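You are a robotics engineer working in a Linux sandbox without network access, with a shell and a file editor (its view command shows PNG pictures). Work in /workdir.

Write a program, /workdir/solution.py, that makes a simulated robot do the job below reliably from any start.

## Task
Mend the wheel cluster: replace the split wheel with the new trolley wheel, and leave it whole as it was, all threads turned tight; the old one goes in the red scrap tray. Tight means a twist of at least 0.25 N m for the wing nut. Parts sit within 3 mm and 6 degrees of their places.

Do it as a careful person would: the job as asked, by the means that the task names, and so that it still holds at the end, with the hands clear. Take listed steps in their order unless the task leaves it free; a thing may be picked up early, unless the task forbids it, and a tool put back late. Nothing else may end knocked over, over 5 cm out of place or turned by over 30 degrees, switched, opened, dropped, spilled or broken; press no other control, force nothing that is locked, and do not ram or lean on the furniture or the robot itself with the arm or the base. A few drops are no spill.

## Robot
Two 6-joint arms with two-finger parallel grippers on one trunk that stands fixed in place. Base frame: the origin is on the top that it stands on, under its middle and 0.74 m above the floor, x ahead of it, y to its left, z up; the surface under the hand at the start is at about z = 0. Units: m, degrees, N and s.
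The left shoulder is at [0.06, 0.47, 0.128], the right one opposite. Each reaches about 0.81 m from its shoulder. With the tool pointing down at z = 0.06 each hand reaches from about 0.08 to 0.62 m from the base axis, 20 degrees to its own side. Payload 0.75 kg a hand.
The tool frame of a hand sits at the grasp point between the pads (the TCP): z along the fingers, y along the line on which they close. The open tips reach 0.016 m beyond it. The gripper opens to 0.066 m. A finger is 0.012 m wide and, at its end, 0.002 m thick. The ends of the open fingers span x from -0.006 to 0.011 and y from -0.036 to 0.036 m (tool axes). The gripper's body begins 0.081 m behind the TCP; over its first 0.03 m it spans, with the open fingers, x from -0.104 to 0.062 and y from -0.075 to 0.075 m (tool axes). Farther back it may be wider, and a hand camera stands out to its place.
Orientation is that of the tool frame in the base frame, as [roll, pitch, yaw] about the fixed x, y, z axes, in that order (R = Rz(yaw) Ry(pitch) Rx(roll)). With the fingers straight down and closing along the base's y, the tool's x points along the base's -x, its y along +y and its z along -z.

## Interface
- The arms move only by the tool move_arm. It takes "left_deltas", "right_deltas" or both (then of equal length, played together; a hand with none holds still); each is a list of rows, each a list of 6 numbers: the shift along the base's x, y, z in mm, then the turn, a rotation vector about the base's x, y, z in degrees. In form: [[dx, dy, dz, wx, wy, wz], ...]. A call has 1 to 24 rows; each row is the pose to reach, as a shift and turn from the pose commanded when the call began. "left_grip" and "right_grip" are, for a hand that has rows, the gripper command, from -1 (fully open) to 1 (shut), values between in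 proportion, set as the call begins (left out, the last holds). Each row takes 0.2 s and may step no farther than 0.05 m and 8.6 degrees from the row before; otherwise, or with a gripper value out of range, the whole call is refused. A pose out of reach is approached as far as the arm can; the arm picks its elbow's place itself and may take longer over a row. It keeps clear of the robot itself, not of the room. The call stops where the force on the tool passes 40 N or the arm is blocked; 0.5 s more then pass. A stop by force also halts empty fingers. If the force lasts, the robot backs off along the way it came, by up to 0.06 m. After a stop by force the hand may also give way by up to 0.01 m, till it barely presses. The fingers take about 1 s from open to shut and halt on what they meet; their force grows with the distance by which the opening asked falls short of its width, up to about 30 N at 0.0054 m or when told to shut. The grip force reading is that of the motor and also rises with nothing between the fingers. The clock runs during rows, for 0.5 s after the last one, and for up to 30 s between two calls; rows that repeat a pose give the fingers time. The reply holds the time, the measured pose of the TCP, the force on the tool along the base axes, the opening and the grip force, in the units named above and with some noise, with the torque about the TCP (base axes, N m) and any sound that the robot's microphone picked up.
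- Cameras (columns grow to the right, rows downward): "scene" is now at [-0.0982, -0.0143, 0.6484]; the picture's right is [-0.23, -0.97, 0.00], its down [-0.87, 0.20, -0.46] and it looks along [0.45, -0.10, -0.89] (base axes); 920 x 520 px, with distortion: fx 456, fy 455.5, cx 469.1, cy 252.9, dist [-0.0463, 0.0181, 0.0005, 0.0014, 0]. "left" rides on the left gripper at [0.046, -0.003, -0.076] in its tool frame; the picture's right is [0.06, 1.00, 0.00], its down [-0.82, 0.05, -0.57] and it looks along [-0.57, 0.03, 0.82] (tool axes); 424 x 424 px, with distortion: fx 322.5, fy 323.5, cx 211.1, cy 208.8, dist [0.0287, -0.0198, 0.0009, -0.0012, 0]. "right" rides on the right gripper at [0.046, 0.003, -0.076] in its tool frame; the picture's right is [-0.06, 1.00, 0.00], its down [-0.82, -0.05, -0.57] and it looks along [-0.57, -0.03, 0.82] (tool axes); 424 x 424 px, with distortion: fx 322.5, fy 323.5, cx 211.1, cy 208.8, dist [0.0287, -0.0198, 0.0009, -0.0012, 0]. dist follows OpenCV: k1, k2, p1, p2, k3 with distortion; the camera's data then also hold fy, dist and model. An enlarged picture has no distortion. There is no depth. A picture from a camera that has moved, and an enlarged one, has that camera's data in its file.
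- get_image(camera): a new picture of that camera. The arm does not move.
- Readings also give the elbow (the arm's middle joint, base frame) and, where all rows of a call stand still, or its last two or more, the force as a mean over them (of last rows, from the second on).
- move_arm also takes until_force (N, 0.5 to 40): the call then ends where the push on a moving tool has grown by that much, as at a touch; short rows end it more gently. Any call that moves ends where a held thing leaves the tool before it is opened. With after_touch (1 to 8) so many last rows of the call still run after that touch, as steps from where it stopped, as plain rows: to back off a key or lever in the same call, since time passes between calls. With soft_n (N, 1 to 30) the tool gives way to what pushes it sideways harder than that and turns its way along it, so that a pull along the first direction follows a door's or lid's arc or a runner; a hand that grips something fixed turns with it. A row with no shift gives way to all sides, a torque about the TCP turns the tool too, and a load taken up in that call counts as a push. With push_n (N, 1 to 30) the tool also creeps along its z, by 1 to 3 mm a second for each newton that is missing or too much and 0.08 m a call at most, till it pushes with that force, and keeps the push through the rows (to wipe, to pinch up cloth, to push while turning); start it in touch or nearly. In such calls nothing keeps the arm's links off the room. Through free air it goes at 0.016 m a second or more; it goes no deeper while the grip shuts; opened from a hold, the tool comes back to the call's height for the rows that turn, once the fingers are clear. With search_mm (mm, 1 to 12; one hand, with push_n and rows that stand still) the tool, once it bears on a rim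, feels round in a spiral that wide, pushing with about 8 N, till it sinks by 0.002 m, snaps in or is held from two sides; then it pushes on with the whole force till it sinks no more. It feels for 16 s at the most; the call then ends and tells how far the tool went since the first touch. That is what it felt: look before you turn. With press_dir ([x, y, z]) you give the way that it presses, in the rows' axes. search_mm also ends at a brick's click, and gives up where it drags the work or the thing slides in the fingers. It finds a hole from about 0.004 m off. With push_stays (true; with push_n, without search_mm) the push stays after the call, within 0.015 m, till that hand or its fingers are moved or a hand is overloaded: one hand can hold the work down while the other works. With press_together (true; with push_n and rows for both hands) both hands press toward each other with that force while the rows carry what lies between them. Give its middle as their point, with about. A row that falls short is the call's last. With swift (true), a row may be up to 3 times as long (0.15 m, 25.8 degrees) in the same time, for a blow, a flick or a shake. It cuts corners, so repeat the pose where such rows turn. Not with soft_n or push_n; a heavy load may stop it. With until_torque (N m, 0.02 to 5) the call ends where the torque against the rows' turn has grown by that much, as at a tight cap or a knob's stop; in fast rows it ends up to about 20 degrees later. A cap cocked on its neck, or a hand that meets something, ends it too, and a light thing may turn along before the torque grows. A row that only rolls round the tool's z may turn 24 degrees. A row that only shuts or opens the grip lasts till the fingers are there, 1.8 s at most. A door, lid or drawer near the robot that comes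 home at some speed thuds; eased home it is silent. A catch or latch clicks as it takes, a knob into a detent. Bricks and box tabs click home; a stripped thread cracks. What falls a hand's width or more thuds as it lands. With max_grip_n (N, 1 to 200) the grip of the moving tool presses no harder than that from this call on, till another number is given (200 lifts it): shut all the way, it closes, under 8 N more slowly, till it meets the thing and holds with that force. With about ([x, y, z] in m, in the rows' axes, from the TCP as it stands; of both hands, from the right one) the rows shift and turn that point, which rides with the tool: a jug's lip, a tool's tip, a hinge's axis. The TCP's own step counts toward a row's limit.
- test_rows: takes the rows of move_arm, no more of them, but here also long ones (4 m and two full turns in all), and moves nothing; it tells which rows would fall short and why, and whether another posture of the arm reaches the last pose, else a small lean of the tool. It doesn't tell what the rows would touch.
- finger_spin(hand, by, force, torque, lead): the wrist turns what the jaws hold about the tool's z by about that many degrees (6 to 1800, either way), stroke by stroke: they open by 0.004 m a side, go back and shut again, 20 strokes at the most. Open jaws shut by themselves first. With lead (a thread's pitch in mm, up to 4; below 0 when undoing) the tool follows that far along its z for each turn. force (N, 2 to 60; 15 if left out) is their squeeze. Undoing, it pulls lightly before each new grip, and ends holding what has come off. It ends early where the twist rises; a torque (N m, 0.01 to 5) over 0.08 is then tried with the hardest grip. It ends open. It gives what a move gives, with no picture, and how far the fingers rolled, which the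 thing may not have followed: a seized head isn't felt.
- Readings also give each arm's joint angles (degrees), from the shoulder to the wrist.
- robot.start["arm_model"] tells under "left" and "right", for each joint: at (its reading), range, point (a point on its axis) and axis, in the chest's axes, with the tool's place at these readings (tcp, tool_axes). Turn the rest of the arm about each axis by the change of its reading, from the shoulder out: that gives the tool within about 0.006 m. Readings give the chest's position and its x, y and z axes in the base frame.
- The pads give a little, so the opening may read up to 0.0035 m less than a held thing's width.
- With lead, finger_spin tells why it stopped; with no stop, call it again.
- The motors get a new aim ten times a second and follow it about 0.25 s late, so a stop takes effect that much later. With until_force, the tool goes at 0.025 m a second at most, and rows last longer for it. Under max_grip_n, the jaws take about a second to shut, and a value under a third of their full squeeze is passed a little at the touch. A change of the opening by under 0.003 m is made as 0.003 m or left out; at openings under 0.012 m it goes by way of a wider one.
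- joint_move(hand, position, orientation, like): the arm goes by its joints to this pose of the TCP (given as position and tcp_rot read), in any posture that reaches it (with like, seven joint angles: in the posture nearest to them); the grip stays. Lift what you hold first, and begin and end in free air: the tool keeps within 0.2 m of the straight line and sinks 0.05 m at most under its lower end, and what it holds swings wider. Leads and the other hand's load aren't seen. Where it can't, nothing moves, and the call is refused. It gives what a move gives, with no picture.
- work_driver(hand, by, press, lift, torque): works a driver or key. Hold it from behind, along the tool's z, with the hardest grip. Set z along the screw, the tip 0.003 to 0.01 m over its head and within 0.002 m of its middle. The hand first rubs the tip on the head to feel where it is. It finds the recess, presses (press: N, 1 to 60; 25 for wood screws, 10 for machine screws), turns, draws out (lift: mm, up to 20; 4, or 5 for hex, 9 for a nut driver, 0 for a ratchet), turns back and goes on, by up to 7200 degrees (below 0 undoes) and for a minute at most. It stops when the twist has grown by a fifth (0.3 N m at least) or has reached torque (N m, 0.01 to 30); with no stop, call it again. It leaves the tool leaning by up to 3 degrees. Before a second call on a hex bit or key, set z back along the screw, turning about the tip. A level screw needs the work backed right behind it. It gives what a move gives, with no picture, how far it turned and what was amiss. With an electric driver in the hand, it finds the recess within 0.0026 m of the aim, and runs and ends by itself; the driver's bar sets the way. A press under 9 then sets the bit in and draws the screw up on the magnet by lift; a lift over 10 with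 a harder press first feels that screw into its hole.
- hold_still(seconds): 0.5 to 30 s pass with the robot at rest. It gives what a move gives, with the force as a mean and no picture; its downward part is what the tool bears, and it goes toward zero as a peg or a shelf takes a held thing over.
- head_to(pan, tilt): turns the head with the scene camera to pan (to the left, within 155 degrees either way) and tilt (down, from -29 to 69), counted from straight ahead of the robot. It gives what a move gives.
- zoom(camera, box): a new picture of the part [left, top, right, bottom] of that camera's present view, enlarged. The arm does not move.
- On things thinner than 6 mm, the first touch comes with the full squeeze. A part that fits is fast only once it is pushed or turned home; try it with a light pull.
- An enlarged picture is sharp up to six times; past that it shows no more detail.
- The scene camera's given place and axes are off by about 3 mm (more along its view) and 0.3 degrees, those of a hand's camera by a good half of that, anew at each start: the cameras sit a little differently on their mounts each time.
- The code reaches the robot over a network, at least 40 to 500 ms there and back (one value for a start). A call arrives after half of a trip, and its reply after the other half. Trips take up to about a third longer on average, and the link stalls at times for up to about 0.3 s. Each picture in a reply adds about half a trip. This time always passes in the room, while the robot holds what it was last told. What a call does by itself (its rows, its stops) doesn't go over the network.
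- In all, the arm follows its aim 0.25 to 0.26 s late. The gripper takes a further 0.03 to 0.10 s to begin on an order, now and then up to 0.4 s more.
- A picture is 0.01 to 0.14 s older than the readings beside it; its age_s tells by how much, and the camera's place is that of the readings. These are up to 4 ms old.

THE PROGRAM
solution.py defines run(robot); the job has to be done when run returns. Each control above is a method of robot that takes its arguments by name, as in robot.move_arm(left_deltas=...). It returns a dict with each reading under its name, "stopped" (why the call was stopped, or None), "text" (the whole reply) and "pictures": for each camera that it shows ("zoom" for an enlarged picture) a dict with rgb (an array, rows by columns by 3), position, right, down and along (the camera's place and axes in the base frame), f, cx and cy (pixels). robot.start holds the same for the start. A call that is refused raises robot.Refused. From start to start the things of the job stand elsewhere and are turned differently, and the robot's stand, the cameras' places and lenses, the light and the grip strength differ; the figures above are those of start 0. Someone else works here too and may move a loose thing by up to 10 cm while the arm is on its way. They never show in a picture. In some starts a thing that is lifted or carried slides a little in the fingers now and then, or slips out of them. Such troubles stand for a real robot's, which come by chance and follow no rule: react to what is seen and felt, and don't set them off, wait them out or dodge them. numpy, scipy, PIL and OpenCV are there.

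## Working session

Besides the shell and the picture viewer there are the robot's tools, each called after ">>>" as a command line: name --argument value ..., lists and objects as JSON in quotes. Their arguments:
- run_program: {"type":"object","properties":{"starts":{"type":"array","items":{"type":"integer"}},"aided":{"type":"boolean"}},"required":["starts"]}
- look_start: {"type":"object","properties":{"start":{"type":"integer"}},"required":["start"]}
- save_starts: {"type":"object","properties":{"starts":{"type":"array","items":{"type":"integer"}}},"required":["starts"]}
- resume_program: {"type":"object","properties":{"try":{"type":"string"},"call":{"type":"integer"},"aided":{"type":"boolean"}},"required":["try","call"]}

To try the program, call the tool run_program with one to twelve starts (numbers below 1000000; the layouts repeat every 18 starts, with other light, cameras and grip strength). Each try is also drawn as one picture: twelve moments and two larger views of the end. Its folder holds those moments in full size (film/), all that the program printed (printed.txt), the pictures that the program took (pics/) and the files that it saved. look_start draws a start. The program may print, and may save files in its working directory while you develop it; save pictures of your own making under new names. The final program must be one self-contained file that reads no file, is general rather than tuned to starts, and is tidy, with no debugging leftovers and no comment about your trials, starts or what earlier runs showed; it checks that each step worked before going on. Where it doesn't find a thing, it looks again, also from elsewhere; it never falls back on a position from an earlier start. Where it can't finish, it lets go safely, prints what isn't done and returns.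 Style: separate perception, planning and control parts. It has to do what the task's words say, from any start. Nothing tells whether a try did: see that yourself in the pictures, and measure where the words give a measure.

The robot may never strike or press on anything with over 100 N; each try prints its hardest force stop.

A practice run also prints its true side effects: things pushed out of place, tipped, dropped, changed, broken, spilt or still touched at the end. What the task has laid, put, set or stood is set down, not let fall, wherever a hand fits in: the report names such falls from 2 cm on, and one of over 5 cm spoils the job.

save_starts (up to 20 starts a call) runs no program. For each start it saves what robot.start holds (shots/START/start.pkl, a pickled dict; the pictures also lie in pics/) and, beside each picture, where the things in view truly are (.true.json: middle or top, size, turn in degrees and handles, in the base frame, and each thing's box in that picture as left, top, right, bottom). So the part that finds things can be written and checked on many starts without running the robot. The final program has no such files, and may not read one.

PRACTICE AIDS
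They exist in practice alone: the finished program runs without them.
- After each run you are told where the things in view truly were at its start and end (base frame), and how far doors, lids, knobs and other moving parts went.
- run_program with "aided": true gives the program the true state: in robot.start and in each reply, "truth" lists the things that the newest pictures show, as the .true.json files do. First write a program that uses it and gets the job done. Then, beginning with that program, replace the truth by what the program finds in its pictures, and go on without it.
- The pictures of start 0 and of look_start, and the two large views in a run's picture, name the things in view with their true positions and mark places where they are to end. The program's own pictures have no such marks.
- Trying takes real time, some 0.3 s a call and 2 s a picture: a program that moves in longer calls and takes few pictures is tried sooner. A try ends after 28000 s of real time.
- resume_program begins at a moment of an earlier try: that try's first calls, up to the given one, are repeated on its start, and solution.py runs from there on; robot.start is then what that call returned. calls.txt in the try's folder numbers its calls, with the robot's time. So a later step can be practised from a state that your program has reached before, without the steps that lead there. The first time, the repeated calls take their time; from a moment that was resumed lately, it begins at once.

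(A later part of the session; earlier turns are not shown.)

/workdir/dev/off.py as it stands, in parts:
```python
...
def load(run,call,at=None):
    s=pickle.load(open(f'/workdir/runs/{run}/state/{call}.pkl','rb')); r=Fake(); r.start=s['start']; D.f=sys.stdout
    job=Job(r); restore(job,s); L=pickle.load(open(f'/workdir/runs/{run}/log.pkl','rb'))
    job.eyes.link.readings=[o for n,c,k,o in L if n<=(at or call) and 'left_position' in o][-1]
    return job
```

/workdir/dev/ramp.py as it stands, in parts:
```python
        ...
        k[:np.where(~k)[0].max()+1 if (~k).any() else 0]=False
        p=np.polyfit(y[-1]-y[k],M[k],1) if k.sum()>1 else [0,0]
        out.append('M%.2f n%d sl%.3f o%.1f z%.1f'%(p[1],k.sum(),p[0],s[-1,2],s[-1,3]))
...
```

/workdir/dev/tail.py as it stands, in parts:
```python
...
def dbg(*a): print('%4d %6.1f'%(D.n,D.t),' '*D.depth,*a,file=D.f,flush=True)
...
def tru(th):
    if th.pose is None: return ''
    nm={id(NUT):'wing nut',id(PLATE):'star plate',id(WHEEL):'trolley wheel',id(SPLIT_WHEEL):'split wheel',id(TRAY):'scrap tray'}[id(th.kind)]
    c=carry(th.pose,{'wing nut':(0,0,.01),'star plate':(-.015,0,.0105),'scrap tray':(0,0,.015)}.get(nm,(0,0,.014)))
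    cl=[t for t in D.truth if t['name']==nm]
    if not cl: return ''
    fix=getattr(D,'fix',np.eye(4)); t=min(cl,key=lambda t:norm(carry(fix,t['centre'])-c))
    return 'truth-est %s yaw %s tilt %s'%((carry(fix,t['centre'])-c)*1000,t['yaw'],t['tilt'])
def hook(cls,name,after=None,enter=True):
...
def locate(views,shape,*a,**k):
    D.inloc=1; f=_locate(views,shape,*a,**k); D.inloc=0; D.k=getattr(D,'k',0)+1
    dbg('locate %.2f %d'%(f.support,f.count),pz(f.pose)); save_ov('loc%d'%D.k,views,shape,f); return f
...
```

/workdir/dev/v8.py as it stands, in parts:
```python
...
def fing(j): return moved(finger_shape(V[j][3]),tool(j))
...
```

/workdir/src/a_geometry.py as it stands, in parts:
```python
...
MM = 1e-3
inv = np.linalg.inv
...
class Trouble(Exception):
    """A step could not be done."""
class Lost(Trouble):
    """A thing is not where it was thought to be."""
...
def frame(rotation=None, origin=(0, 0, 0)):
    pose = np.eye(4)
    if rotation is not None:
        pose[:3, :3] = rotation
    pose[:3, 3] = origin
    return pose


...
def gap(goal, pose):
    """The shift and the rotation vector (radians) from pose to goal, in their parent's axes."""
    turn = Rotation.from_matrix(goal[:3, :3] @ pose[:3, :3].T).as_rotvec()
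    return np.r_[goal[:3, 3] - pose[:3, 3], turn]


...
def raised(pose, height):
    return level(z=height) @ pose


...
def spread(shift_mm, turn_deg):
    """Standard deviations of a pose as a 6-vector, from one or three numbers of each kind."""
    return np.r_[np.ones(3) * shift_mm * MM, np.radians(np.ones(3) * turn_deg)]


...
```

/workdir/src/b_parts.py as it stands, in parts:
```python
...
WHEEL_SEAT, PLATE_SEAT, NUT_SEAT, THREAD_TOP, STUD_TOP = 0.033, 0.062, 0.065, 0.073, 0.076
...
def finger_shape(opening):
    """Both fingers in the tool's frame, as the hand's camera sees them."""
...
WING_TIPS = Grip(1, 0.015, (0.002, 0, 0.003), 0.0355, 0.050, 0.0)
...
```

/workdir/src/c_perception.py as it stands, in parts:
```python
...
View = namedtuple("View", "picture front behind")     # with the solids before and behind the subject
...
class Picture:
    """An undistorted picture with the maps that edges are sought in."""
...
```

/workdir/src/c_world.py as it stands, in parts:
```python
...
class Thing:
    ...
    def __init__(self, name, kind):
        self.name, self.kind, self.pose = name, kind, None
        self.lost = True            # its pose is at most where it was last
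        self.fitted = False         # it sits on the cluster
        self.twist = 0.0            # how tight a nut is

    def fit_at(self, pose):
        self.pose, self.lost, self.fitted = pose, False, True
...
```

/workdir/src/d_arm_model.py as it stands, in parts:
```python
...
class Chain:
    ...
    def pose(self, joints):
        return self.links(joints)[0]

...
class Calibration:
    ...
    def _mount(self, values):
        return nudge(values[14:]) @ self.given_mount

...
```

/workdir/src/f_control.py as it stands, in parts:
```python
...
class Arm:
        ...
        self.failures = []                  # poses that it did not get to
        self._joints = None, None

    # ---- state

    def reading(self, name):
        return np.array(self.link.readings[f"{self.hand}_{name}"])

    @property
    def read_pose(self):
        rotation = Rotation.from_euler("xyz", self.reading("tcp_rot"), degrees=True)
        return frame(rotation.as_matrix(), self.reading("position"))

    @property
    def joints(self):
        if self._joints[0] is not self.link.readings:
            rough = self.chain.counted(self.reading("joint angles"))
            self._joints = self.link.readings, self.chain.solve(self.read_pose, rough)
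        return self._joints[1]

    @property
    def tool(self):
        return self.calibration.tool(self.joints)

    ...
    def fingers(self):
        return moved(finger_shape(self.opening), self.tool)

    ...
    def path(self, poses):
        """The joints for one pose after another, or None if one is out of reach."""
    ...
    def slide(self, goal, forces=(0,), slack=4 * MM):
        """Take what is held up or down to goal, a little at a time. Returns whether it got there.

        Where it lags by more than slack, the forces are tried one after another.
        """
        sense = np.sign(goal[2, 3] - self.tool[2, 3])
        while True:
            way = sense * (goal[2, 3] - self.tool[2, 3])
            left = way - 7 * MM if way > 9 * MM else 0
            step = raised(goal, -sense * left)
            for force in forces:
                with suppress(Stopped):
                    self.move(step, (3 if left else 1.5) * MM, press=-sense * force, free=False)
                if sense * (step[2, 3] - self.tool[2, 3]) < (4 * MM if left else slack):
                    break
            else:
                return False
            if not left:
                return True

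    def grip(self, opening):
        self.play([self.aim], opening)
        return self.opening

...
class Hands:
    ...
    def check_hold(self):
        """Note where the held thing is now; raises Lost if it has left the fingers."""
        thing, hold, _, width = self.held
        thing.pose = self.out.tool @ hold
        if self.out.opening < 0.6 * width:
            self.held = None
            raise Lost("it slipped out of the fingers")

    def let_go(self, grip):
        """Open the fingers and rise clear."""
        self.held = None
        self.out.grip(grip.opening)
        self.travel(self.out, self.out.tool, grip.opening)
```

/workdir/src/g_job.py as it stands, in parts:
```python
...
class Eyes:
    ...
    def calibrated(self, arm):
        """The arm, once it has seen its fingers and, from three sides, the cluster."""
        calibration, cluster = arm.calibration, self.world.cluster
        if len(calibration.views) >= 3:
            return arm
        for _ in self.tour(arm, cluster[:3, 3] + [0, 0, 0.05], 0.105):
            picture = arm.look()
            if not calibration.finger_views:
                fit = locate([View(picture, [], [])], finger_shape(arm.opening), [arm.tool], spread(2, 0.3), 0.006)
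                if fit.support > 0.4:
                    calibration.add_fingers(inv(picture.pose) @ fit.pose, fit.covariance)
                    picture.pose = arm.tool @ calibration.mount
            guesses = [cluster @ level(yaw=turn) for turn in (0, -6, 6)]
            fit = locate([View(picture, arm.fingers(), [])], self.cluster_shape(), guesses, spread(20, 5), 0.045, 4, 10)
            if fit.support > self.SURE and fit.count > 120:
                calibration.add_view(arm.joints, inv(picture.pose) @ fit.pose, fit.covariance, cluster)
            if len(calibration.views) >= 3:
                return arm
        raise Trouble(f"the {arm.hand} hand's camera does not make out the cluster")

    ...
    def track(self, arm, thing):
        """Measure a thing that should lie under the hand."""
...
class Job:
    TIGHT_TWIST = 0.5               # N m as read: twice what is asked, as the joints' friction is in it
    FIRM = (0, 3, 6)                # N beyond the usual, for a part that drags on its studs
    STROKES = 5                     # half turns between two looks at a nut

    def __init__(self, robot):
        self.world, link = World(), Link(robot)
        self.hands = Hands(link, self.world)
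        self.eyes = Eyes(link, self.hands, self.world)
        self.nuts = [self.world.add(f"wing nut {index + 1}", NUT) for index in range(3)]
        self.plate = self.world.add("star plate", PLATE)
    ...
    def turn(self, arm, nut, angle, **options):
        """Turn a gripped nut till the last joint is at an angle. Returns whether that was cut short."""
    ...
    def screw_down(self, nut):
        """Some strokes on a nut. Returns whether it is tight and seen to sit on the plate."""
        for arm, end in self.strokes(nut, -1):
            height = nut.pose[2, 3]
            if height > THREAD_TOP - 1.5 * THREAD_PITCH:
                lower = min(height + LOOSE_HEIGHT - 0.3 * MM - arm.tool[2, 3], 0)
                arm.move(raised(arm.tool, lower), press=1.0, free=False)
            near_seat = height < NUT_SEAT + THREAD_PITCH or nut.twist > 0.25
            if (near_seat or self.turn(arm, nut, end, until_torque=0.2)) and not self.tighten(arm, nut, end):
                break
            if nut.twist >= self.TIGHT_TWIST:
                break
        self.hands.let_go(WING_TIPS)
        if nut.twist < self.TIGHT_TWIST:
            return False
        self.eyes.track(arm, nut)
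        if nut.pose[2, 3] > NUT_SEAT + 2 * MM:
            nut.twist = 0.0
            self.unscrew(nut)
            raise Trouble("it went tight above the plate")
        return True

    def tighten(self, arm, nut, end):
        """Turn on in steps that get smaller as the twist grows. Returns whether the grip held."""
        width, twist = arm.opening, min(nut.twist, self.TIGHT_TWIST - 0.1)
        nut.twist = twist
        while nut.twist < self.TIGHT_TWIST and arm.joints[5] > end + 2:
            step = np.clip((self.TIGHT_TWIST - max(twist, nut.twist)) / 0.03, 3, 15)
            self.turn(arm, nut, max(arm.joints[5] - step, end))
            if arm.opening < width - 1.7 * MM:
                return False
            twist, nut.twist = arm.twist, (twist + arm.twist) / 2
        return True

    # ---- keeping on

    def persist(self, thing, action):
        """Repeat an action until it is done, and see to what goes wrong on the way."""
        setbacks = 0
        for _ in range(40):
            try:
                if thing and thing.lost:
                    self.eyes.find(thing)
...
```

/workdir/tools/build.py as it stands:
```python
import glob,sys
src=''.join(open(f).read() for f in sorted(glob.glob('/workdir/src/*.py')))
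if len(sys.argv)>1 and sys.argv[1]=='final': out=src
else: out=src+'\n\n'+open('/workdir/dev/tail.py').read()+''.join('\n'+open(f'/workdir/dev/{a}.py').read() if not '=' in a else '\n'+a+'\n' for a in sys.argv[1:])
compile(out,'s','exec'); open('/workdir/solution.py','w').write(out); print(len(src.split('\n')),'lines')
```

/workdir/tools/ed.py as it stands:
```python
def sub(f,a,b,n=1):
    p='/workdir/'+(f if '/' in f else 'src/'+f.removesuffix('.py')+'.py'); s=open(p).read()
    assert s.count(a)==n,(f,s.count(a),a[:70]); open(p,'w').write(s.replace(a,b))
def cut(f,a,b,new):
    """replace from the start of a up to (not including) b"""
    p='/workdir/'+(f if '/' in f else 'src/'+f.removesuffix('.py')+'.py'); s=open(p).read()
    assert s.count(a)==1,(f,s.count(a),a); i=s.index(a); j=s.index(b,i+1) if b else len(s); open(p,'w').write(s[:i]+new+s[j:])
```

```bash
cd /workdir && python3 - <<'EOF'
import cv2,numpy as np,glob,re
a=cv2.imread('runs/030_start2027/ov/0216_loc22.jpg'); b=cv2.imread(sorted(glob.glob('runs/030_start2027/ov/0016_loc*'))[0])
cv2.imwrite('view/fing.png',np.hstack([a,b]))
# finger-fit supports in all runs
out=[]
for f in sorted(glob.glob('runs/02[0178]*/dbg.txt')+glob.glob('runs/030*/dbg.txt')):
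    L=open(f).read().split('\n'); s=[]
    for i,l in enumerate(L[1:-2],1):
        if 'travel' in L[i-1] and 'locate' in l and 'locate' in L[i+1] and l[:5]==L[i+1][:5] and int(L[i+1].split()[4])>300 and 'examine' not in ''.join(L[i-4:i]):
            t=l.split(); s.append(L[i-1].split()[3][0]+t[3]+'/'+t[4])
    out.append(f[9:-8][5:]+':'+','.join(s))
print(' '.join(out))
EOF
sed -n 1,252p src/c_perception.py
```

```text
1:l0.91/203,r0.85/194 10:l0.93/211,r0.77/172 16:l0.92/206,r0.89/199 4:l0.95/223,r0.94/218 6:l0.94/216,r0.91/206 8:l0.85/188,r0.88/202 198:l0.93/214,r0.75/168 200:l0.81/185,r0.93/208 201:l0.91/206,r0.88/200 203:l0.84/192,r0.91/198 205:l0.89/200,r0.87/202 207:l0.93/213,r0.91/206 209:l0.94/218,r0.81/185 210:l0.94/216,r0.90/206 211:l0.93/207,r0.84/186 212:l0.91/204,r0.85/194 213:r0.89/203,l0.89/203 215:l0.94/214,r0.93/213 2000:l0.82/181,r0.94/217 2001:l0.89/192,r0.37/83,r0.62/141 2002:l0.94/217 2003:l0.87/200,r0.92/202 2004:l0.97/226,r0.89/197 2005:l0.91/210,r0.86/192 2006:l0.86/197,r0.88/207 2007:l0.95/219,r0.93/214 2008:l0.92/207,r0.81/183 2009:l0.93/213,r0.74/170 2010:l0.94/206,r0.88/197 2011:l0.94/215,r0.84/188 2012:l0.91/206,r0.81/180 2013:r0.82/192,l0.91/212 2014:l0.92/208,r0.88/202 2015:l0.94/213,r0.93/210 2016:l0.93/209,r0.81/180 2017:l0.94/214,r0.85/197 2018:l0.83/189,r0.88/205 2019:l0.95/221,r0.81/185 2020:l0.93/214,r0.91/207 2021:l0.85/192,r0.95/219 2022:l0.92/197,r0.91/204 2023:l0.91/211,r0.85/194 2024:l0.88/206,r0.84/196 2025:l0.95/217,r0.84/196 2026:l0.94/213,r0.81/185 2027:l0.94/219,r0.53/123 2028:l0.96/222,r0.87/196 2029:l0.94/203,r0.87/195 2030:l0.94/209,r0.83/189 2031:r0.87/196,l0.91/206 2032:l0.92/211,r0.89/204 2033:l0.94/212,r0.93/200 2034:l0.92/209,r0.83/183 2035:l0.95/221,r0.83/189


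# ====================================================================== perception

View = namedtuple("View", "picture front behind")     # with the solids before and behind the subject
Edges = namedtuple("Edges", "points normals cues")
Fit = namedtuple("Fit", "pose covariance support count")


class Picture:
    """An undistorted picture with the maps that edges are sought in."""

    def __init__(self, data):
        self.focal = np.array([data["f"], data.get("fy", data["f"])], float)
        self.centre = np.array([data["cx"], data["cy"]], float)
        rgb = np.asarray(data["rgb"], np.float32)
        self.height, self.width = rgb.shape[:2]
        if data.get("dist") is not None:
            lens = np.array([[self.focal[0], 0, self.centre[0]],
                             [0, self.focal[1], self.centre[1]], [0, 0, 1]])
            maps = cv2.initUndistortRectifyMap(lens, np.array(data["dist"], float), None, lens,
                                               (self.width, self.height), cv2.CV_32FC1)
            rgb = cv2.remap(rgb, *maps, cv2.INTER_LINEAR, borderMode=cv2.BORDER_REPLICATE)
        axes = Rotation.from_matrix(np.column_stack([data["right"], data["down"], data["along"]]))
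        self.pose = frame(axes.as_matrix(), data["position"])
        self.rgb = cv2.GaussianBlur(rgb, (0, 0), 0.6)
        total = self.rgb.sum(2) + 25
        self.tones = np.dstack([(self.rgb[..., 0] - self.rgb[..., 2]) / total, 0.2 * np.log(total)])

    def pixels(self, points):
        """Where points that are given in the camera's frame lie in the picture."""
        return points[..., :2] / np.maximum(points[..., 2:], 1e-3) * self.focal + self.centre

    def project(self, points):
        return self.pixels(carry(inv(self.pose), points))

    def holds(self, pixels, margin=3):
        return ((pixels > margin) & (pixels < [self.width - 1 - margin, self.height - 1 - margin])).all(-1)

    def ray(self, pixel):
        return self.pose[:3, :3] @ np.r_[(np.asarray(pixel) - self.centre) / self.focal, 1]

    def scale_at(self, point):
        """Pixels per metre."""
        return self.focal[0] / norm(point - self.pose[:3, 3])

    def colours(self, known):
        """log(red/green), log(green/blue) and log brightness, each against the bare table's."""
        spots = self.project(np.array(list(itertools.product(
            np.arange(0.05, 0.36, 0.01), np.arange(-0.34, 0.35, 0.01), [0]))))
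        spots = tuple(spots[self.holds(spots)].astype(int).T[::-1])
        bare = self.rgb[spots][draw(self, known)[0][spots] < 0]
        white = np.median(bare if len(bare) > 20 else self.rgb.reshape(-1, 3), axis=0)
        red, green, blue = np.log((self.rgb + 4) / (white + 4)).transpose(2, 0, 1)
        return np.dstack([red - green, green - blue, (red + green + blue) / 3])


def sample(image, pixels):
    pixels = np.asarray(pixels, np.float32)
    return cv2.remap(image, pixels[..., 0], pixels[..., 1], cv2.INTER_LINEAR,
                     borderMode=cv2.BORDER_REPLICATE)


def disc(radius):
    return cv2.getStructuringElement(cv2.MORPH_ELLIPSE, (2 * round(radius) + 1,) * 2)


def draw(picture, solids):
    """A map of which solid shows in each pixel (-1: none), and the solids' outlines."""
    labels = np.full((picture.height, picture.width), -1, np.int16)
    to_camera, outlines = inv(picture.pose), {}
    for index in reversed(range(len(solids))):
        seen = carry(to_camera, solids[index].points)
        ahead = seen[:, 2] > 0.012
        if ahead.sum() < 3:
            continue
        pixels = picture.pixels(seen[ahead])
        hull = cv2.convexHull(pixels.astype(np.float32), returnPoints=False).ravel()
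        cv2.fillConvexPoly(labels, np.round(pixels[hull] * 16).astype(np.int32), index, shift=4)
        outlines[index] = solids[index].points[ahead][hull], pixels[hull]
    return labels, outlines


def visible_edges(view, shape, pose, spacing=4.0):
    """Points along the outlines of the shape that should show, in the shape's own frame."""
    picture, solids = view.picture, backdrop(view.front) + moved(shape, pose) + backdrop(view.behind)
    labels, outlines = draw(picture, solids)
    tones = np.array([part.tone for part in solids] + [TONES["table"]])
    found = [(np.zeros((0, 3)), np.zeros((0, 2)), np.zeros((0, 2)))]
    for index, (outline, pixels) in outlines.items():
        if not solids[index].traced:
            continue
        sides = np.roll(pixels, -1, 0) - pixels
        lengths = np.clip(norm(sides, axis=1), 1e-6, 400)
        ends = np.cumsum(lengths)
        count = int(np.clip(ends[-1] / spacing, 12, 400))
        along = (np.arange(count) + 0.5) * ends[-1] / count
        side = np.searchsorted(ends, along)
        share = 1 - (ends[side] - along) / lengths[side]
        points = outline[side] + share[:, None] * (np.roll(outline, -1, 0) - outline)[side]
        spots = picture.project(points)
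        normals = sides[side][:, ::-1] * [1, -1]
        normals /= norm(normals, axis=1, keepdims=True) + 1e-9
        keep = picture.holds(spots, 4)
        points, spots, normals = points[keep], spots[keep], normals[keep]
        inner, outer, clear = (labels[tuple(np.round(spots + d * normals).astype(int).T[::-1])]
                               for d in (-1.2, 1.7, 3.4))
        cues = tones[index] - tones[outer]
        keep = ((inner == index) & ((outer > index) | (outer < 0)) & ((clear > index) | (clear < 0))
                & (norm(cues, axis=1) > 0.075))
        found.append((points[keep], normals[keep], cues[keep]))
    points, normals, cues = (np.vstack(column) for column in zip(*found))
    return Edges(carry(inv(pose), points), normals, cues)


def edge_strength(step, cues):
    """How much of the expected step in tone there is, from -1 to 1."""
    size = norm(cues, axis=-1)
    return np.clip((step * cues).sum(-1) / size / (0.05 + 0.2 * size), -1, 1)


def find_edges(picture, edges, pose, reach):
    """Each point's nearest edge of the expected kind along its normal, and whether it has one."""
    spots = picture.project(carry(pose, edges.points))

    def profile(image, offsets):
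        return sample(image, spots[:, None] + offsets[..., None] * edges.normals[:, None])

    offsets = np.arange(-reach - 1.5, reach + 1.6, 0.5)
    tones = profile(picture.tones, offsets[None])
    steps, offsets = tones[:, :-6] - tones[:, 6:], offsets[3:-3]
    size = norm(edges.cues, axis=1)[:, None]
    score = np.minimum((steps * edges.cues[:, None]).sum(-1) / size, 1.2 * size)
    best = np.argmax(score * np.exp(-0.5 * (offsets / reach) ** 2), axis=1)
    good = edge_strength(steps[np.arange(len(best)), best], edges.cues) > 0.35
    fine = np.arange(-2, 2.1, 0.5)
    colours = profile(picture.rgb, offsets[best][:, None] + fine)
    ramp = (colours * (colours[:, :1] - colours[:, -1:])).sum(2)
    weights = np.maximum(-np.diff(ramp), 0) ** 2
    shift = offsets[best] + weights @ (fine[:-1] + 0.25) / (weights.sum(1) + 1e-9)
    return spots + shift[:, None] * edges.normals, good


def edge_errors(picture, edges, targets, pose):
    """The pixels from each point to its edge, and how a change of the pose moves the point."""
    to_camera = inv(picture.pose) @ pose
    seen = carry(to_camera, edges.points)
    pull = edges.normals * picture.focal / seen[:, 2:]
    pull = np.c_[pull, -(pull * seen[:, :2]).sum(1) / seen[:, 2]] @ to_camera[:3, :3]
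    return ((targets - picture.pixels(seen)) * edges.normals).sum(1), np.c_[pull, np.cross(edges.points, pull)]


def refine(views, shape, pose, prior, sigma, first_reach=7):
    """Fit a shape's pose to the edges in the views. sigma is the prior's spread in its own axes."""
    for reach in [*np.geomspace(first_reach, 2, round(3 * np.log(first_reach / 2)) + 1), 2]:
        sets = [(view.picture, visible_edges(view, shape, pose)) for view in views]
        sets = [(picture, edges, *find_edges(picture, edges, pose, reach))
                for picture, edges in sets if len(edges.points) >= 12]
        if not sets:
            return Fit(pose, np.diag(sigma ** 2), 0.0, 0)
        good = np.concatenate([entry[3] for entry in sets])
        for _ in range(4):
            errors, slopes = map(np.concatenate, zip(*(edge_errors(*entry[:3], pose) for entry in sets)))
            weights = good / (1 + (errors / (0.3 * reach)) ** 2) / (0.45 * reach) ** 2
            covariance = inv(slopes.T @ (slopes * weights[:, None]) + np.diag(sigma ** -2.0))
            off_prior = gap(inv(prior) @ pose, np.eye(4))
            pose = pose @ nudge(covariance @ (slopes.T @ (weights * errors) - off_prior / sigma ** 2))
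    matched = good & (np.abs(errors) < 1.2)
    return Fit(pose, covariance, matched.mean(), int(matched.sum()))


def rough_poses(view, shape, guesses, reach):
    """Slide each guess over the picture by up to reach; return (match, guess), the best first."""
    picture = view.picture
    span = reach * picture.scale_at(guesses[0][:3, 3])
    stride = max(2.0, span / 20)
    blurred = cv2.GaussianBlur(picture.tones, (0, 0), 0.7 * stride)
    slope = np.stack(np.gradient(blurred, axis=(1, 0)), axis=2) * -2.5 * stride
    ticks = np.arange(-np.ceil(span / stride), np.ceil(span / stride) + 1) * stride
    shifts = np.stack(np.meshgrid(ticks, ticks), -1).reshape(-1, 2)
    matches = []
    for guess in guesses:
        edges = visible_edges(view, shape, guess)
        edges = Edges(*(column[::1 + len(column) // 160] for column in edges))
        if len(edges.points) < 12:
            continue
        points = carry(guess, edges.points)
        spots = np.round(picture.project(points)[None] + shifts[:, None]).astype(int)
        inside = picture.holds(spots, 0)
        spots[~inside] = 0
        steps = (slope[spots[..., 1], spots[..., 0]] * edges.normals[..., None]).sum(2)
        scores = (edge_strength(steps, edges.cues) * inside).mean(1)
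        depth = np.median(carry(inv(picture.pose), points)[:, 2])
        for _ in range(2):
            best = shifts[np.argmax(scores)]
            shift = picture.pose[:3, :2] @ (best / picture.focal) * depth
            matches.append((scores.max(), frame(origin=shift) @ guess, guess))
            scores[norm(shifts - best, axis=1) < 4 * stride] = -1
    return [match[1:] for match in sorted(matches, key=lambda match: -match[0])]


def merit(fit):
    return fit.count * fit.support ** 2


def locate(views, shape, guesses, sigma, reach, tries=3, first_reach=7):
    """Search for a shape within reach of each of the guessed poses; return the best fit."""
    fits = [Fit(guesses[0], np.diag(sigma ** 2), 0.0, 0)]
    for view in views:
        for start, guess in rough_poses(view, shape, guesses, reach)[:tries]:
            fits.append(refine(views, shape, start, guess, sigma, first_reach))
    return max(fits, key=merit)


def attitudes(kind):
    """The ways in which a kind of thing may lie, as frames about its middle."""
    step = 30 if kind.radius < 0.05 else 15
    spins = range(0, kind.period, step) if kind.period else [0]
    ways = [level(yaw=spin) for spin in spins]
    for angle in kind.leans[1:]:
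        if kind is NUT:
            spins = (-20, 0, 20) if angle == 90 else (0,)
        ways += [level(yaw=side) @ pitched(angle) @ level(yaw=spin)
                 for side in range(0, 360, 60 if kind is PLATE else 30) for spin in spins]
    return [way @ level(z=-kind.middle) for way in ways]


def identify(views, kind, point, reach):
    """Fit a thing that lies in any way with its middle near a point."""
    guesses = [frame(origin=point) @ way for way in attitudes(kind)]
    loose = len(kind.leans) > 1
    sigma = spread(reach / MM / 2, 20) if loose else spread((30, 30, 4), (0.3, 0.3, 15))
    first_reach = max(7, 0.16 * kind.radius * views[0].picture.scale_at(point))
    return locate(views, kind.shape, guesses, sigma, reach, 10 if loose else 4, first_reach)


def colour_patches(picture, kind, known):
    """The middles of patches in a kind's colour that no known solid accounts for, largest first."""
    alike = [i for i, part in enumerate(known) if part.tone in {own.tone for own in kind.shape}]
    explained = cv2.dilate(np.isin(draw(picture, known)[0], alike).astype(np.uint8), disc(3))
    mask = cv2.inRange(picture.colours(known), *kind.colour) * (explained == 0)
    _, _, stats, middles = cv2.connectedComponentsWithStats(cv2.morphologyEx(mask, cv2.MORPH_CLOSE, disc(2)))
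    areas = stats[1:, cv2.CC_STAT_AREA]
    return [middles[1 + i] for i in np.argsort(-areas) if areas[i] >= 5]


def darkest_wheel(picture, cluster):
    """The stud that carries the split wheel, whose tyre is far darker than the good ones."""
    angles = np.radians(np.r_[np.arange(-130, 131, 10)])
    ring = np.c_[0.025 * np.cos(angles), 0.025 * np.sin(angles), np.full(len(angles), 0.0595)]
    rings = [picture.project(carry(cluster @ stud_frame(index), ring)) for index in range(3)]
    return int(np.argmin(np.median(sample(picture.tones, rings)[..., 1], axis=1)))
```

View /workdir/view/fing.png

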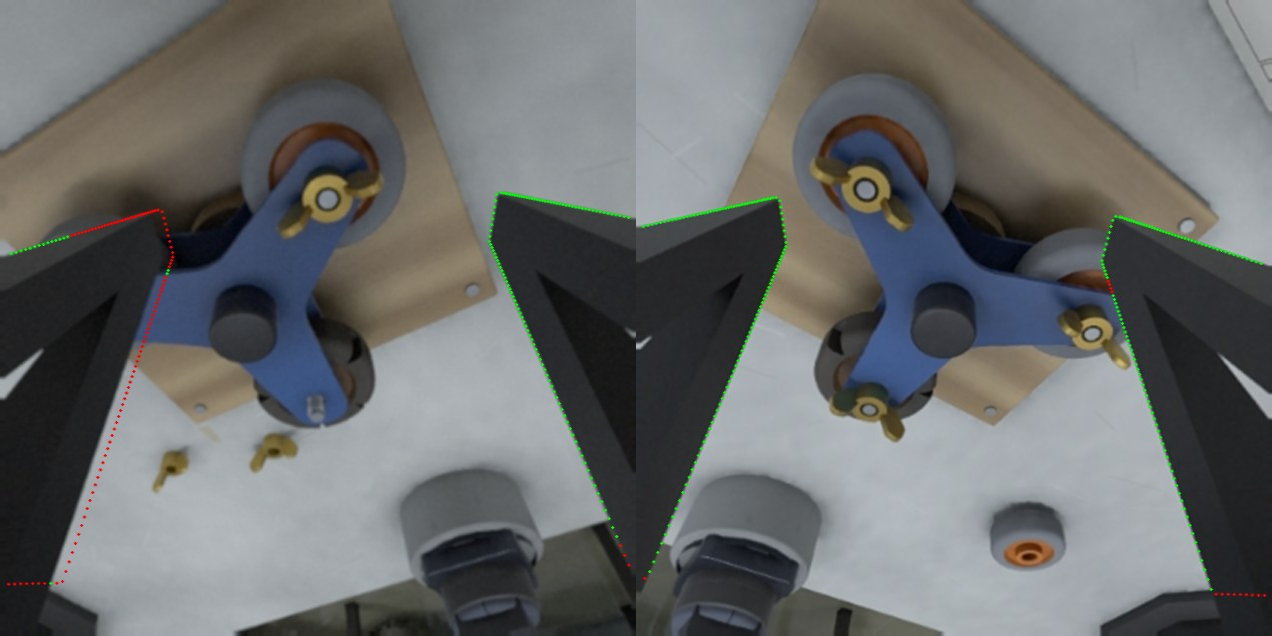

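```bash
cd /workdir && cat dev/off.py; ls runs/030_start2027/pics | sed -n '1,12p'; cat runs/030_start2027/pics/$(ls runs/030_start2027/pics | grep right.json | head -1); sed -n 40,134p src/a_geometry.py
```

```text
"""Offline: rebuild the job at a saved state, with the readings of a later call."""
import sys,pickle,glob,os
sys.path.insert(0,'/workdir/dev')
src=''.join(open(f).read() for f in sorted(glob.glob('/workdir/src/*.py')))
exec(compile(src+'\n'+open('/workdir/dev/tail.py').read(),'sol','exec'))
class Fake:
    Refused=RuntimeError
def load(run,call,at=None):
    s=pickle.load(open(f'/workdir/runs/{run}/state/{call}.pkl','rb')); r=Fake(); r.start=s['start']; D.f=sys.stdout
    job=Job(r); restore(job,s); L=pickle.load(open(f'/workdir/runs/{run}/log.pkl','rb'))
    job.eyes.link.readings=[o for n,c,k,o in L if n<=(at or call) and 'left_position' in o][-1]
    return job
000_left.json
000_left.png
000_right.json
000_right.png
000_scene.json
000_scene.png
007_scene.json
007_scene.png
009_scene.json
009_scene.png
011_scene.json
011_scene.png
{"position": [0.2891, -0.2484, 0.354], "right": [0.0647, 0.9979, -0.0079], "down": [0.8193, -0.0486, 0.5713], "along": [0.5697, -0.0434, -0.8207], "f": 322.5, "cx": 211.1, "cy": 208.8, "fy": 323.5, "dist": [0.0287, -0.0198, 0.0009, -0.0012, 0], "model": "radial", "age_s": 0.048}class NoWay(Trouble):
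    """No route leads to a pose."""


class Stopped(Trouble):
    """The arm met too much force, or was blocked."""


# ======================================================================== geometry

def frame(rotation=None, origin=(0, 0, 0)):
    pose = np.eye(4)
    if rotation is not None:
        pose[:3, :3] = rotation
    pose[:3, 3] = origin
    return pose


def level(x=0.0, y=0.0, z=0.0, yaw=0.0):
    """An upright frame."""
    c, s = np.cos(np.radians(yaw)), np.sin(np.radians(yaw))
    return frame([[c, -s, 0], [s, c, 0], [0, 0, 1]], (x, y, z))


def rotation_by(vector):
    """The rotation matrix of a rotation vector in radians."""
    return cv2.Rodrigues(np.asarray(vector, float))[0]


def pitched(angle):
    return frame(rotation_by([0, np.radians(angle), 0]))


def nudge(step):
    """The frame of a 6-vector: a shift and a rotation vector in radians."""
    return frame(rotation_by(step[3:]), step[:3])


def gap(goal, pose):
    """The shift and the rotation vector (radians) from pose to goal, in their parent's axes."""
    turn = Rotation.from_matrix(goal[:3, :3] @ pose[:3, :3].T).as_rotvec()
    return np.r_[goal[:3, 3] - pose[:3, 3], turn]


def apart(pose, other):
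    """The distance and the angle between two frames."""
    step = gap(pose, other)
    return norm(step[:3]), np.degrees(norm(step[3:]))


def between(start, end, share):
    step = gap(end, start) * share
    return frame(rotation_by(step[3:]) @ start[:3, :3], start[:3, 3] + step[:3])


def carry(pose, points):
    return np.asarray(points) @ pose[:3, :3].T + pose[:3, 3]


def raised(pose, height):
    return level(z=height) @ pose


def bearing(vector):
    return np.degrees(np.arctan2(vector[1], vector[0]))


def heading(pose):
    return bearing(pose[:, 0])


def lean(pose):
    """The angle between a frame's z and the vertical."""
    return np.degrees(np.arccos(np.clip(pose[2, 2], -1, 1)))


def upright(pose):
    """The frame, set upright by the shortest turn."""
    axis = np.cross(pose[:3, 2], [0, 0, 1])
    turn = axis / max(norm(axis), 1e-9) * np.radians(lean(pose))
    return frame(rotation_by(turn) @ pose[:3, :3], pose[:3, 3])


def wrap(angle, period=360.0):
    return (angle + period / 2) % period - period / 2


def spread(shift_mm, turn_deg):
    """Standard deviations of a pose as a 6-vector, from one or three numbers of each kind."""
    return np.r_[np.ones(3) * shift_mm * MM, np.radians(np.ones(3) * turn_deg)]


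def pointing_down(place, yaw):
    """A tool pose with the fingers down and the hand's camera on the side that yaw names."""
    return level(*place, yaw) @ np.diag([1.0, -1.0, -1.0, 1.0])
```

```bash
cd /workdir && cat > dev/fingfit.py <<'EOF'
import sys,glob,pickle,json,os
exec(''.join(open(f).read() for f in sorted(glob.glob('/workdir/src/*.py'))))
from PIL import Image
np.set_printoptions(precision=1,suppress=True,linewidth=200)
cases=[]
for d in sorted(glob.glob('/workdir/runs/02[78]*')+glob.glob('/workdir/runs/030*')):
    L=pickle.load(open(d+'/log.pkl','rb'))
    for h in('left','right'):
        calls=[(n,o) for n,c,k,o in L if c=='get_image' and k['camera']==h][:3]
        files=sorted(glob.glob(d+f'/pics/*_{h}.png'),key=lambda f:int(os.path.basename(f).split('_')[0]))[1:4]
        for i,((n,o),f) in enumerate(zip(calls,files)):
            o=[x for m,c,k,x in L if m<=n and 'left_position' in x][-1]
            j=json.load(open(f[:-3]+'json')); j['rgb']=np.array(Image.open(f).convert('RGB'))
            tool=frame(Rotation.from_euler('xyz',o[h+'_tcp_rot'],degrees=True).as_matrix(),o[h+'_position'])
            cases.append((d[-4:]+h[0],i,j,tool,o[h+'_opening']))
pickle.dump(cases,open('/tmp/fing.pkl','wb')); print(len(cases))
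EOF
python3 dev/fingfit.py && cat > /tmp/ff.py <<'EOF'
import sys,glob,pickle,time
exec(''.join(open(f).read() for f in sorted(glob.glob('/workdir/src/*.py'))))
np.set_printoptions(precision=2,suppress=True,linewidth=200)
cases=pickle.load(open('/tmp/fing.pkl','rb'))
V={'now':lambda v,s,t:locate(v,s,[t],spread(2,.3),.006),
   'wide':lambda v,s,t:locate(v,s,[t],spread(2,.3),.006,3,14),
   'depth':lambda v,s,t:locate(v,s,[raised(t,z*MM) for z in(0,-2,2)],spread(2,.3),.006,6,10)}
for name,fn in V.items():
    R={}; t0=time.time()
    for key,i,j,tool,op in cases:
        p=Picture(j); f=fn([View(p,[],[])],finger_shape(op),tool); R.setdefault(key,[]).append(np.r_[f.support,gap(inv(tool)@f.pose,np.eye(4))[:3]*1000])
    S=np.array([r[0] for v in R.values() for r in v]); dev=np.array([np.abs(r[1:]-np.median(np.array(v)[:,1:],0)).max() for v in R.values() for r in v])
    print(name,'%.2fs'%((time.time()-t0)/len(cases)),'support pct',np.percentile(S,[0,2,5,25,50]),'dev pct',np.percentile(dev,[50,90,98,100]),'dev when >.7',dev[S>.7].max().round(2))
    for k,v in R.items():
        if min(r[0] for r in v)<.66: print('   ',k,*v)
print(np.array([np.median(np.array(v)[:,1:],0) for v in R.values()]).std(0),np.abs([np.median(np.array(v)[:,1:],0) for v in R.values()]).max(0))
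EOF
python3 /tmp/ff.py
```

```text
213
now 0.05s support pct [0.43 0.62 0.78 0.82 0.85] dev pct [1.   1.68 2.29 4.89] dev when >.7 3.43
    2001r [0.43 2.65 1.33 0.33] [ 0.62  4.12 -0.37 -0.02] [ 0.89  3.27  0.1  -3.45]
    2006r [ 0.88  3.75  1.37 -4.33] [0.47 4.21 2.31 0.56] [ 0.9   2.31  1.87 -4.57]
    2027r [ 0.54  1.48  3.   -2.09] [0.6  1.3  2.1  0.33] [ 0.62  0.25 -0.36 -1.59]
wide 0.08s support pct [0.63 0.77 0.8  0.83 0.85] dev pct [0.97 1.64 2.13 2.97] dev when >.7 2.46
    2001r [ 0.63  3.81  0.24 -6.42] [ 0.9   5.13  0.69 -3.23] [ 0.89  3.27  0.1  -3.45]
depth 0.18s support pct [0.67 0.77 0.8  0.83 0.85] dev pct [0.97 1.64 2.13 9.59] dev when >.7 9.59
[1.7  1.09 2.06] [4.82 2.7  5.34]
```

```bash
cd /workdir && cat > /tmp/ff2.py <<'EOF'
import sys,glob,pickle,time
exec(''.join(open(f).read() for f in sorted(glob.glob('/workdir/src/*.py'))))
np.set_printoptions(precision=2,suppress=True,linewidth=200)
cases=pickle.load(open('/tmp/fing.pkl','rb'))
R={}
for key,i,j,tool,op in cases:
    p=Picture(j); f=locate([View(p,[],[])],finger_shape(op),[tool],spread(2,.3),.006,3,14); g=gap(inv(tool)@f.pose,np.eye(4))
    m=gap(inv(tool)@p.pose,np.eye(4))
    R.setdefault(key,[]).append(np.r_[f.support,op*1000,g[:3]*1000,np.degrees(g[3:]),m[:3]*1000,(inv(p.pose)@f.pose)[:3,3]*1000])
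for k in list(R)[:5]: print(k); print(np.array(R[k]))
D=np.vstack([np.array(v)-np.mean(v,0) for v in R.values()]); print(D.std(0)*1.22)
EOF
python3 /tmp/ff2.py
```

```text
2000l
[[  0.82  66.    -0.81  -3.32   1.46   0.06  -0.29   0.17  46.9   -4.16 -75.67  -1.9   -5.46  90.52]
 [  0.81  66.     0.46  -1.53   1.26   0.01  -0.2    0.11  48.03  -2.47 -75.97  -1.89  -5.45  90.52]
 [  0.85  66.    -1.86  -0.39   1.41  -0.06  -0.25   0.18  45.74  -1.46 -75.85  -1.88  -5.46  90.57]]
2000r
[[  0.94  66.     1.68   0.95  -1.47   0.24   0.18  -0.05  47.33   2.43 -74.99   1.22  -4.85  86.4 ]
 [  0.84  66.     0.96   2.21  -1.13   0.17   0.12  -0.01  46.67   3.59 -74.6    1.23  -4.82  86.4 ]
 [  0.88  66.    -0.34   1.66  -1.99   0.25   0.1    0.07  45.45   3.22 -75.39   1.24  -4.83  86.38]]
2001l
[[  0.89  66.     0.18  -1.43   4.08  -0.32   0.01   0.31  47.27  -3.42 -75.79  -1.02  -7.4   92.43]
 [  0.82  66.    -0.19   0.04   3.93  -0.21  -0.14   0.29  47.07  -1.7  -75.84  -1.03  -7.37  92.44]
 [  0.79  66.    -1.65  -0.64   4.    -0.01   0.03   0.35  45.4   -2.2  -75.95  -1.02  -7.41  92.47]]
2001r
[[  0.63  66.     3.81   0.24  -6.42   0.23   0.44  -0.04  46.89   2.97 -75.66  -0.1   -4.58  81.46]
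 [  0.9   66.     5.13   0.69  -3.23   0.28   0.78  -0.15  47.11   3.36 -75.69  -0.1   -6.63  83.52]
 [  0.89  66.     3.27   0.1   -3.45   0.1    0.53   0.04  45.62   2.7  -75.67  -0.1   -6.64  83.5 ]]
2002l
[[  0.94  66.    -0.39   1.54  -2.44  -0.38   0.     0.12  45.83  -1.77 -75.82   0.53  -4.42  86.66]
 [  0.83  66.    -0.21  -0.05  -2.35  -0.39   0.13   0.13  45.83  -3.34 -75.85   0.54  -4.42  86.67]
 [  0.81  66.     1.24  -0.04  -2.04  -0.28   0.27   0.19  47.32  -3.38 -75.66   0.6   -4.5   86.8 ]]
[0.05 0.   0.91 0.9  0.29 0.07 0.07 0.04 0.9  0.89 0.19 0.02 0.14 0.14]
```

```bash
cd /workdir && cat > /tmp/e.py <<'EOF'
exec(open('/workdir/tools/ed.py').read())
sub('g_job','''        if len(calibration.views) >= 3:
            return arm
        for _ in self.tour''','''        if calibration.complete:
            return arm
        for _ in self.tour''')
sub('g_job','''                fit = locate([View(picture, [], [])], finger_shape(arm.opening), [arm.tool], spread(2, 0.3), 0.006)
                if fit.support > 0.4:
''','''                fingers = finger_shape(arm.opening)
                fit = locate([View(picture, [], [])], fingers, [arm.tool], spread(2, 0.3), 0.006, 3, 14)
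                if fit.support > 0.7:
''')
sub('g_job','''            if len(calibration.views) >= 3:
                return arm
        raise Trouble(f"the {arm.hand} hand's camera does not make out the cluster")''','''            if calibration.complete:
                return arm
        raise Trouble(f"the {arm.hand} hand's camera does not make out the cluster or the fingers")''')
sub('d_arm_model','''    @property
    def mount(self):
        return self._mount(self.values)
''','''    @property
    def mount(self):
        return self._mount(self.values)

    @property
    def complete(self):
        return len(self.views) >= 3 and len(self.finger_views) >= 1
''')
sub('f_control','''        sense = np.sign(goal[2, 3] - self.tool[2, 3])
''','''        sense, width = np.sign(goal[2, 3] - self.tool[2, 3]), self.opening
''')
sub('f_control','''press=-sense * force, free=False)
''','''press=-sense * force, free=False)
                self.check_width(width)
''')
sub('f_control','''    def grip(self, opening):
''','''    def check_width(self, width):
        """Raises Lost if a thing of that width is no longer between the fingers."""
        if self.opening < 0.6 * width:
            raise Lost("it slipped out of the fingers")

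    def grip(self, opening):
''')
sub('f_control','''        if self.out.opening < 0.6 * width:
            self.held = None
            raise Lost("it slipped out of the fingers")
''','''        try:
            self.out.check_width(width)
        except Lost:
            self.held = None
            raise
''')
sub('c_world','''        self.twist = 0.0            # how tight a nut is
''','''        self.twist = 0.0            # how tight a nut is
        self.slips = 0              # how often the fingers have slipped in tightening it
''')
sub('g_job','''    TIGHT_TWIST = 0.5               # N m as read: twice what is asked, as the joints' friction is in it
''','''    TWISTS = (0.5, 0.42, 0.36)      # N m as read, with the wrist's friction in it; less after each slip
''')
cut('g_job','''            if nut.twist >= self.TIGHT_TWIST:
                break''','''        self.eyes.track(arm, nut)
        if nut.pose[2, 3] > NUT_SEAT + 2 * MM''','''            if nut.twist >= self.wanted_twist(nut):
                break
        self.hands.let_go(WING_TIPS)
        if nut.twist < self.wanted_twist(nut):
            return False
''')
cut('g_job','''    def tighten(self''','''    # ---- keeping on''','''    def wanted_twist(self, nut):
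        return self.TWISTS[min(nut.slips, len(self.TWISTS) - 1)]

    def tighten(self, arm, nut, end):
        """Turn on in steps that get smaller as the twist grows. Returns whether the grip held."""
        width, wanted, peak = arm.opening, self.wanted_twist(nut), 0.0
        nut.twist = last = min(nut.twist, wanted - 0.1)
        while nut.twist < wanted and arm.joints[5] > end + 2:
            step = np.clip((wanted - max(last, nut.twist)) / 0.03, 3, 15)
            self.turn(arm, nut, max(arm.joints[5] - step, end))
            if arm.opening < width - 1.7 * MM or (peak > 0.3 and arm.twist < peak - 0.1):
                nut.slips += peak > 0.3
                return False
            nut.twist = max(nut.twist, (last + arm.twist) / 2)
            last, peak = arm.twist, max(peak, arm.twist)
        return True

''')
EOF
cat tools/ed.py; python3 /tmp/e.py && sed -n '/def screw_down/,/# ---- keeping on/p' src/g_job.py; grep -n TIGHT_TWIST src/* dev/*.py
```

```text
def sub(f,a,b,n=1):
    p='/workdir/'+(f if '/' in f else 'src/'+f.removesuffix('.py')+'.py'); s=open(p).read()
    assert s.count(a)==n,(f,s.count(a),a[:70]); open(p,'w').write(s.replace(a,b))
def cut(f,a,b,new):
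    """replace from the start of a up to (not including) b"""
    p='/workdir/'+(f if '/' in f else 'src/'+f.removesuffix('.py')+'.py'); s=open(p).read()
    assert s.count(a)==1,(f,s.count(a),a); i=s.index(a); j=s.index(b,i+1) if b else len(s); open(p,'w').write(s[:i]+new+s[j:])
    def screw_down(self, nut):
        """Some strokes on a nut. Returns whether it is tight and seen to sit on the plate."""
        for arm, end in self.strokes(nut, -1):
            height = nut.pose[2, 3]
            if height > THREAD_TOP - 1.5 * THREAD_PITCH:
                lower = min(height + LOOSE_HEIGHT - 0.3 * MM - arm.tool[2, 3], 0)
                arm.move(raised(arm.tool, lower), press=1.0, free=False)
            near_seat = height < NUT_SEAT + THREAD_PITCH or nut.twist > 0.25
            if (near_seat or self.turn(arm, nut, end, until_torque=0.2)) and not self.tighten(arm, nut, end):
                break
            if nut.twist >= self.wanted_twist(nut):
                break
        self.hands.let_go(WING_TIPS)
        if nut.twist < self.wanted_twist(nut):
            return False
        self.eyes.track(arm, nut)
        if nut.pose[2, 3] > NUT_SEAT + 2 * MM:
            nut.twist = 0.0
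            self.unscrew(nut)
            raise Trouble("it went tight above the plate")
        return True

    def wanted_twist(self, nut):
        return self.TWISTS[min(nut.slips, len(self.TWISTS) - 1)]

    def tighten(self, arm, nut, end):
        """Turn on in steps that get smaller as the twist grows. Returns whether the grip held."""
        width, wanted, peak = arm.opening, self.wanted_twist(nut), 0.0
        nut.twist = last = min(nut.twist, wanted - 0.1)
        while nut.twist < wanted and arm.joints[5] > end + 2:
            step = np.clip((wanted - max(last, nut.twist)) / 0.03, 3, 15)
            self.turn(arm, nut, max(arm.joints[5] - step, end))
            if arm.opening < width - 1.7 * MM or (peak > 0.3 and arm.twist < peak - 0.1):
                nut.slips += peak > 0.3
                return False
            nut.twist = max(nut.twist, (last + arm.twist) / 2)
            last, peak = arm.twist, max(peak, arm.twist)
        return True

    # ---- keeping on
```

```bash
cd /workdir && python3 tools/build.py "RESUME=('030_start2027',815)" && sed -i 's/^    p=np.polyfit(y\[-1\]-y\[k\],M\[k\],1) if k.sum()>1 else/    p=np.polyfit(y[-1]-y[k],M[k],1) if k.sum()>1 and np.ptp(y[k])>0 else/' dev/ramp.py && cat dev/ramp.py
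```

```text
1910 lines
import re,sys,glob,numpy as np
for f in sorted(glob.glob(f'/workdir/runs/{sys.argv[1]}*/dbg.txt')):
    seq={}; 
    for l in open(f):
        m=re.search(r'turn \w+ wing nut (\d) .* M ([-\d.]+) open ([\d.]+) z ([\d.]+) .*yaw ([-\d.]+)',l)
        if m: seq.setdefault(m[1],[]).append((float(m[2]),float(m[5]),float(m[3]),float(m[4])))
    out=[]
    for k,s in seq.items():
        s=np.array(s); y=np.unwrap(s[-9:,1],period=180); M=s[-9:,0]; k=M>0.17
        k[:np.where(~k)[0].max()+1 if (~k).any() else 0]=False
        p=np.polyfit(y[-1]-y[k],M[k],1) if k.sum()>1 else [0,0]
        out.append('M%.2f n%d sl%.3f o%.1f z%.1f'%(p[1],k.sum(),p[0],s[-1,2],s[-1,3]))
    print(f.split('/')[3],' | '.join(out))
```

>>> resume_program --try "030_start2027" --call 815 --aided true

```text
start 2027: the program ran to its end; ended at 1776 s after 54 calls; force stops 0; side effects: none; picture: runs/031_start2027/film.png
truly, at the start (base frame, m): trolley wheel middle [0.32, -0.037, 0.047], turned -90.0 degrees; trolley wheel middle [0.32, 0.067, 0.047], turned -90.0 degrees; trolley wheel middle [0.113, -0.187, 0.014], turned 38.0 degrees; star plate middle [0.275, 0.015, 0.073], turned -90.0 degrees; wing nut middle [0.32, -0.037, 0.075], turned -90.0 degrees; wing nut middle [0.32, 0.067, 0.075], turned -90.0 degrees; wing nut middle [0.23, 0.015, 0.075], turned -90.0 degrees; split wheel middle [0.23, 0.015, 0.047], turned -90.0 degrees; red scrap tray top [0.321, -0.35, 0.004], turned -101.0 degrees; wheel cluster leaflet middle [0.533, -0.009, 0.133], turned -101.0 degrees; scrap tray middle [0.321, -0.35, 0.015], turned -101.0 degrees
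truly, at the end (base frame, m): trolley wheel middle [0.32, -0.037, 0.047], turned -90.0 degrees; trolley wheel middle [0.32, 0.067, 0.047], turned -90.0 degrees; trolley wheel middle [0.23, 0.014, 0.047], turned 23.0 degrees; star plate middle [0.275, 0.016, 0.072], turned -90.0 degrees; wing nut middle [0.32, -0.037, 0.075], turned 38.0 degrees; wing nut middle [0.32, 0.067, 0.075], turned -102.0 degrees; wing nut middle [0.23, 0.015, 0.075], turned -133.0 degrees; split wheel middle [0.318, -0.352, 0.018], turned -135.0 degrees; red scrap tray top [0.321, -0.35, 0.004], turned -101.0 degrees; scrap tray middle [0.321, -0.35, 0.015], turned -101.0 degrees; small parcel middle [0.305, 0.78, 0.027], turned -93.0 degrees; small parcel middle [0.155, 0.78, 0.016], turned 88.0 degrees
1 done;
```

```bash
cd /workdir && grep 'turn\|shut\|!!' runs/031_start2027/dbg.txt | tail -12 | sed 's/right wing nut 3//; s/truth-est//' | cut -c1-140; python3 tools/build.py
```

```text
 844 1733.4   turn  -71.5 -> False j6 -71.9 M 0.02 open 36.3 z 83.4 F [2.4 5.8 5. ]  [-0.2  0.4 -0.6] yaw 83.0 tilt 0
 845 1734.3   turn  -85.4 -> False j6 -85.7 M 0.09 open 36.3 z 83.4 F [-1.2  4.8  0.5]  [-0.2  0.4 -0.5] yaw 70.0 tilt 0
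 846 1735.2   turn  -95.0 -> False j6 -95.0 M 0.12 open 36.3 z 83.6 F [-0.5  1.4  0.3]  [-0.2  0.4 -0.5] yaw 60.0 tilt 0
 856 1756.4   shut  -> 36.3
 857 1757.4   turn  71.9 -> False j6 72.8 M 0.32 open 36.3 z 83.7 F [2.4 3.2 3.3]  [-0.2  0.5 -0.5] yaw 48.0 tilt 0
 858 1758.3   turn  66.8 -> False j6 67.8 M 0.38 open 36.3 z 83.7 F [0.7 1.1 0.5]  [-0.2  0.5 -0.4] yaw 43.0 tilt 0
 859 1759.2   turn  63.8 -> False j6 64.8 M 0.47 open 36.3 z 83.7 F [1.8 1.8 0.4]  [-0.2  0.5 -0.4] yaw 41.0 tilt 0
 860 1760.2   turn  61.8 -> False j6 62.6 M 0.42 open 36.3 z 83.7 F [-1.6 -3.5  0.4]  [-0.2  0.5 -0.4] yaw 40.0 tilt 0
 861 1761.1   turn  59.6 -> False j6 61.0 M 0.47 open 36.3 z 83.8 F [-1.1 -1.2  0.4]  [-0.2  0.5 -0.4] yaw 39.0 tilt 0
 862 1762.0   turn  58.0 -> False j6 59.3 M 0.46 open 36.3 z 83.8 F [-0.5 -0.2  0.2]  [-0.2  0.5 -0.4] yaw 39.0 tilt 0
 863 1763.1   turn  56.3 -> False j6 57.0 M 0.38 open 36.1 z 83.8 F [2.1 3.9 0.7]  [-0.2  0.5 -0.4] yaw 38.0 tilt 0
 864 1764.0   turn  54.0 -> False j6 54.7 M 0.35 open 36.1 z 83.7 F [-1.2 -0.4 -0.3]  [-0.2  0.5 -0.4] yaw 38.0 tilt 0
1910 lines
```

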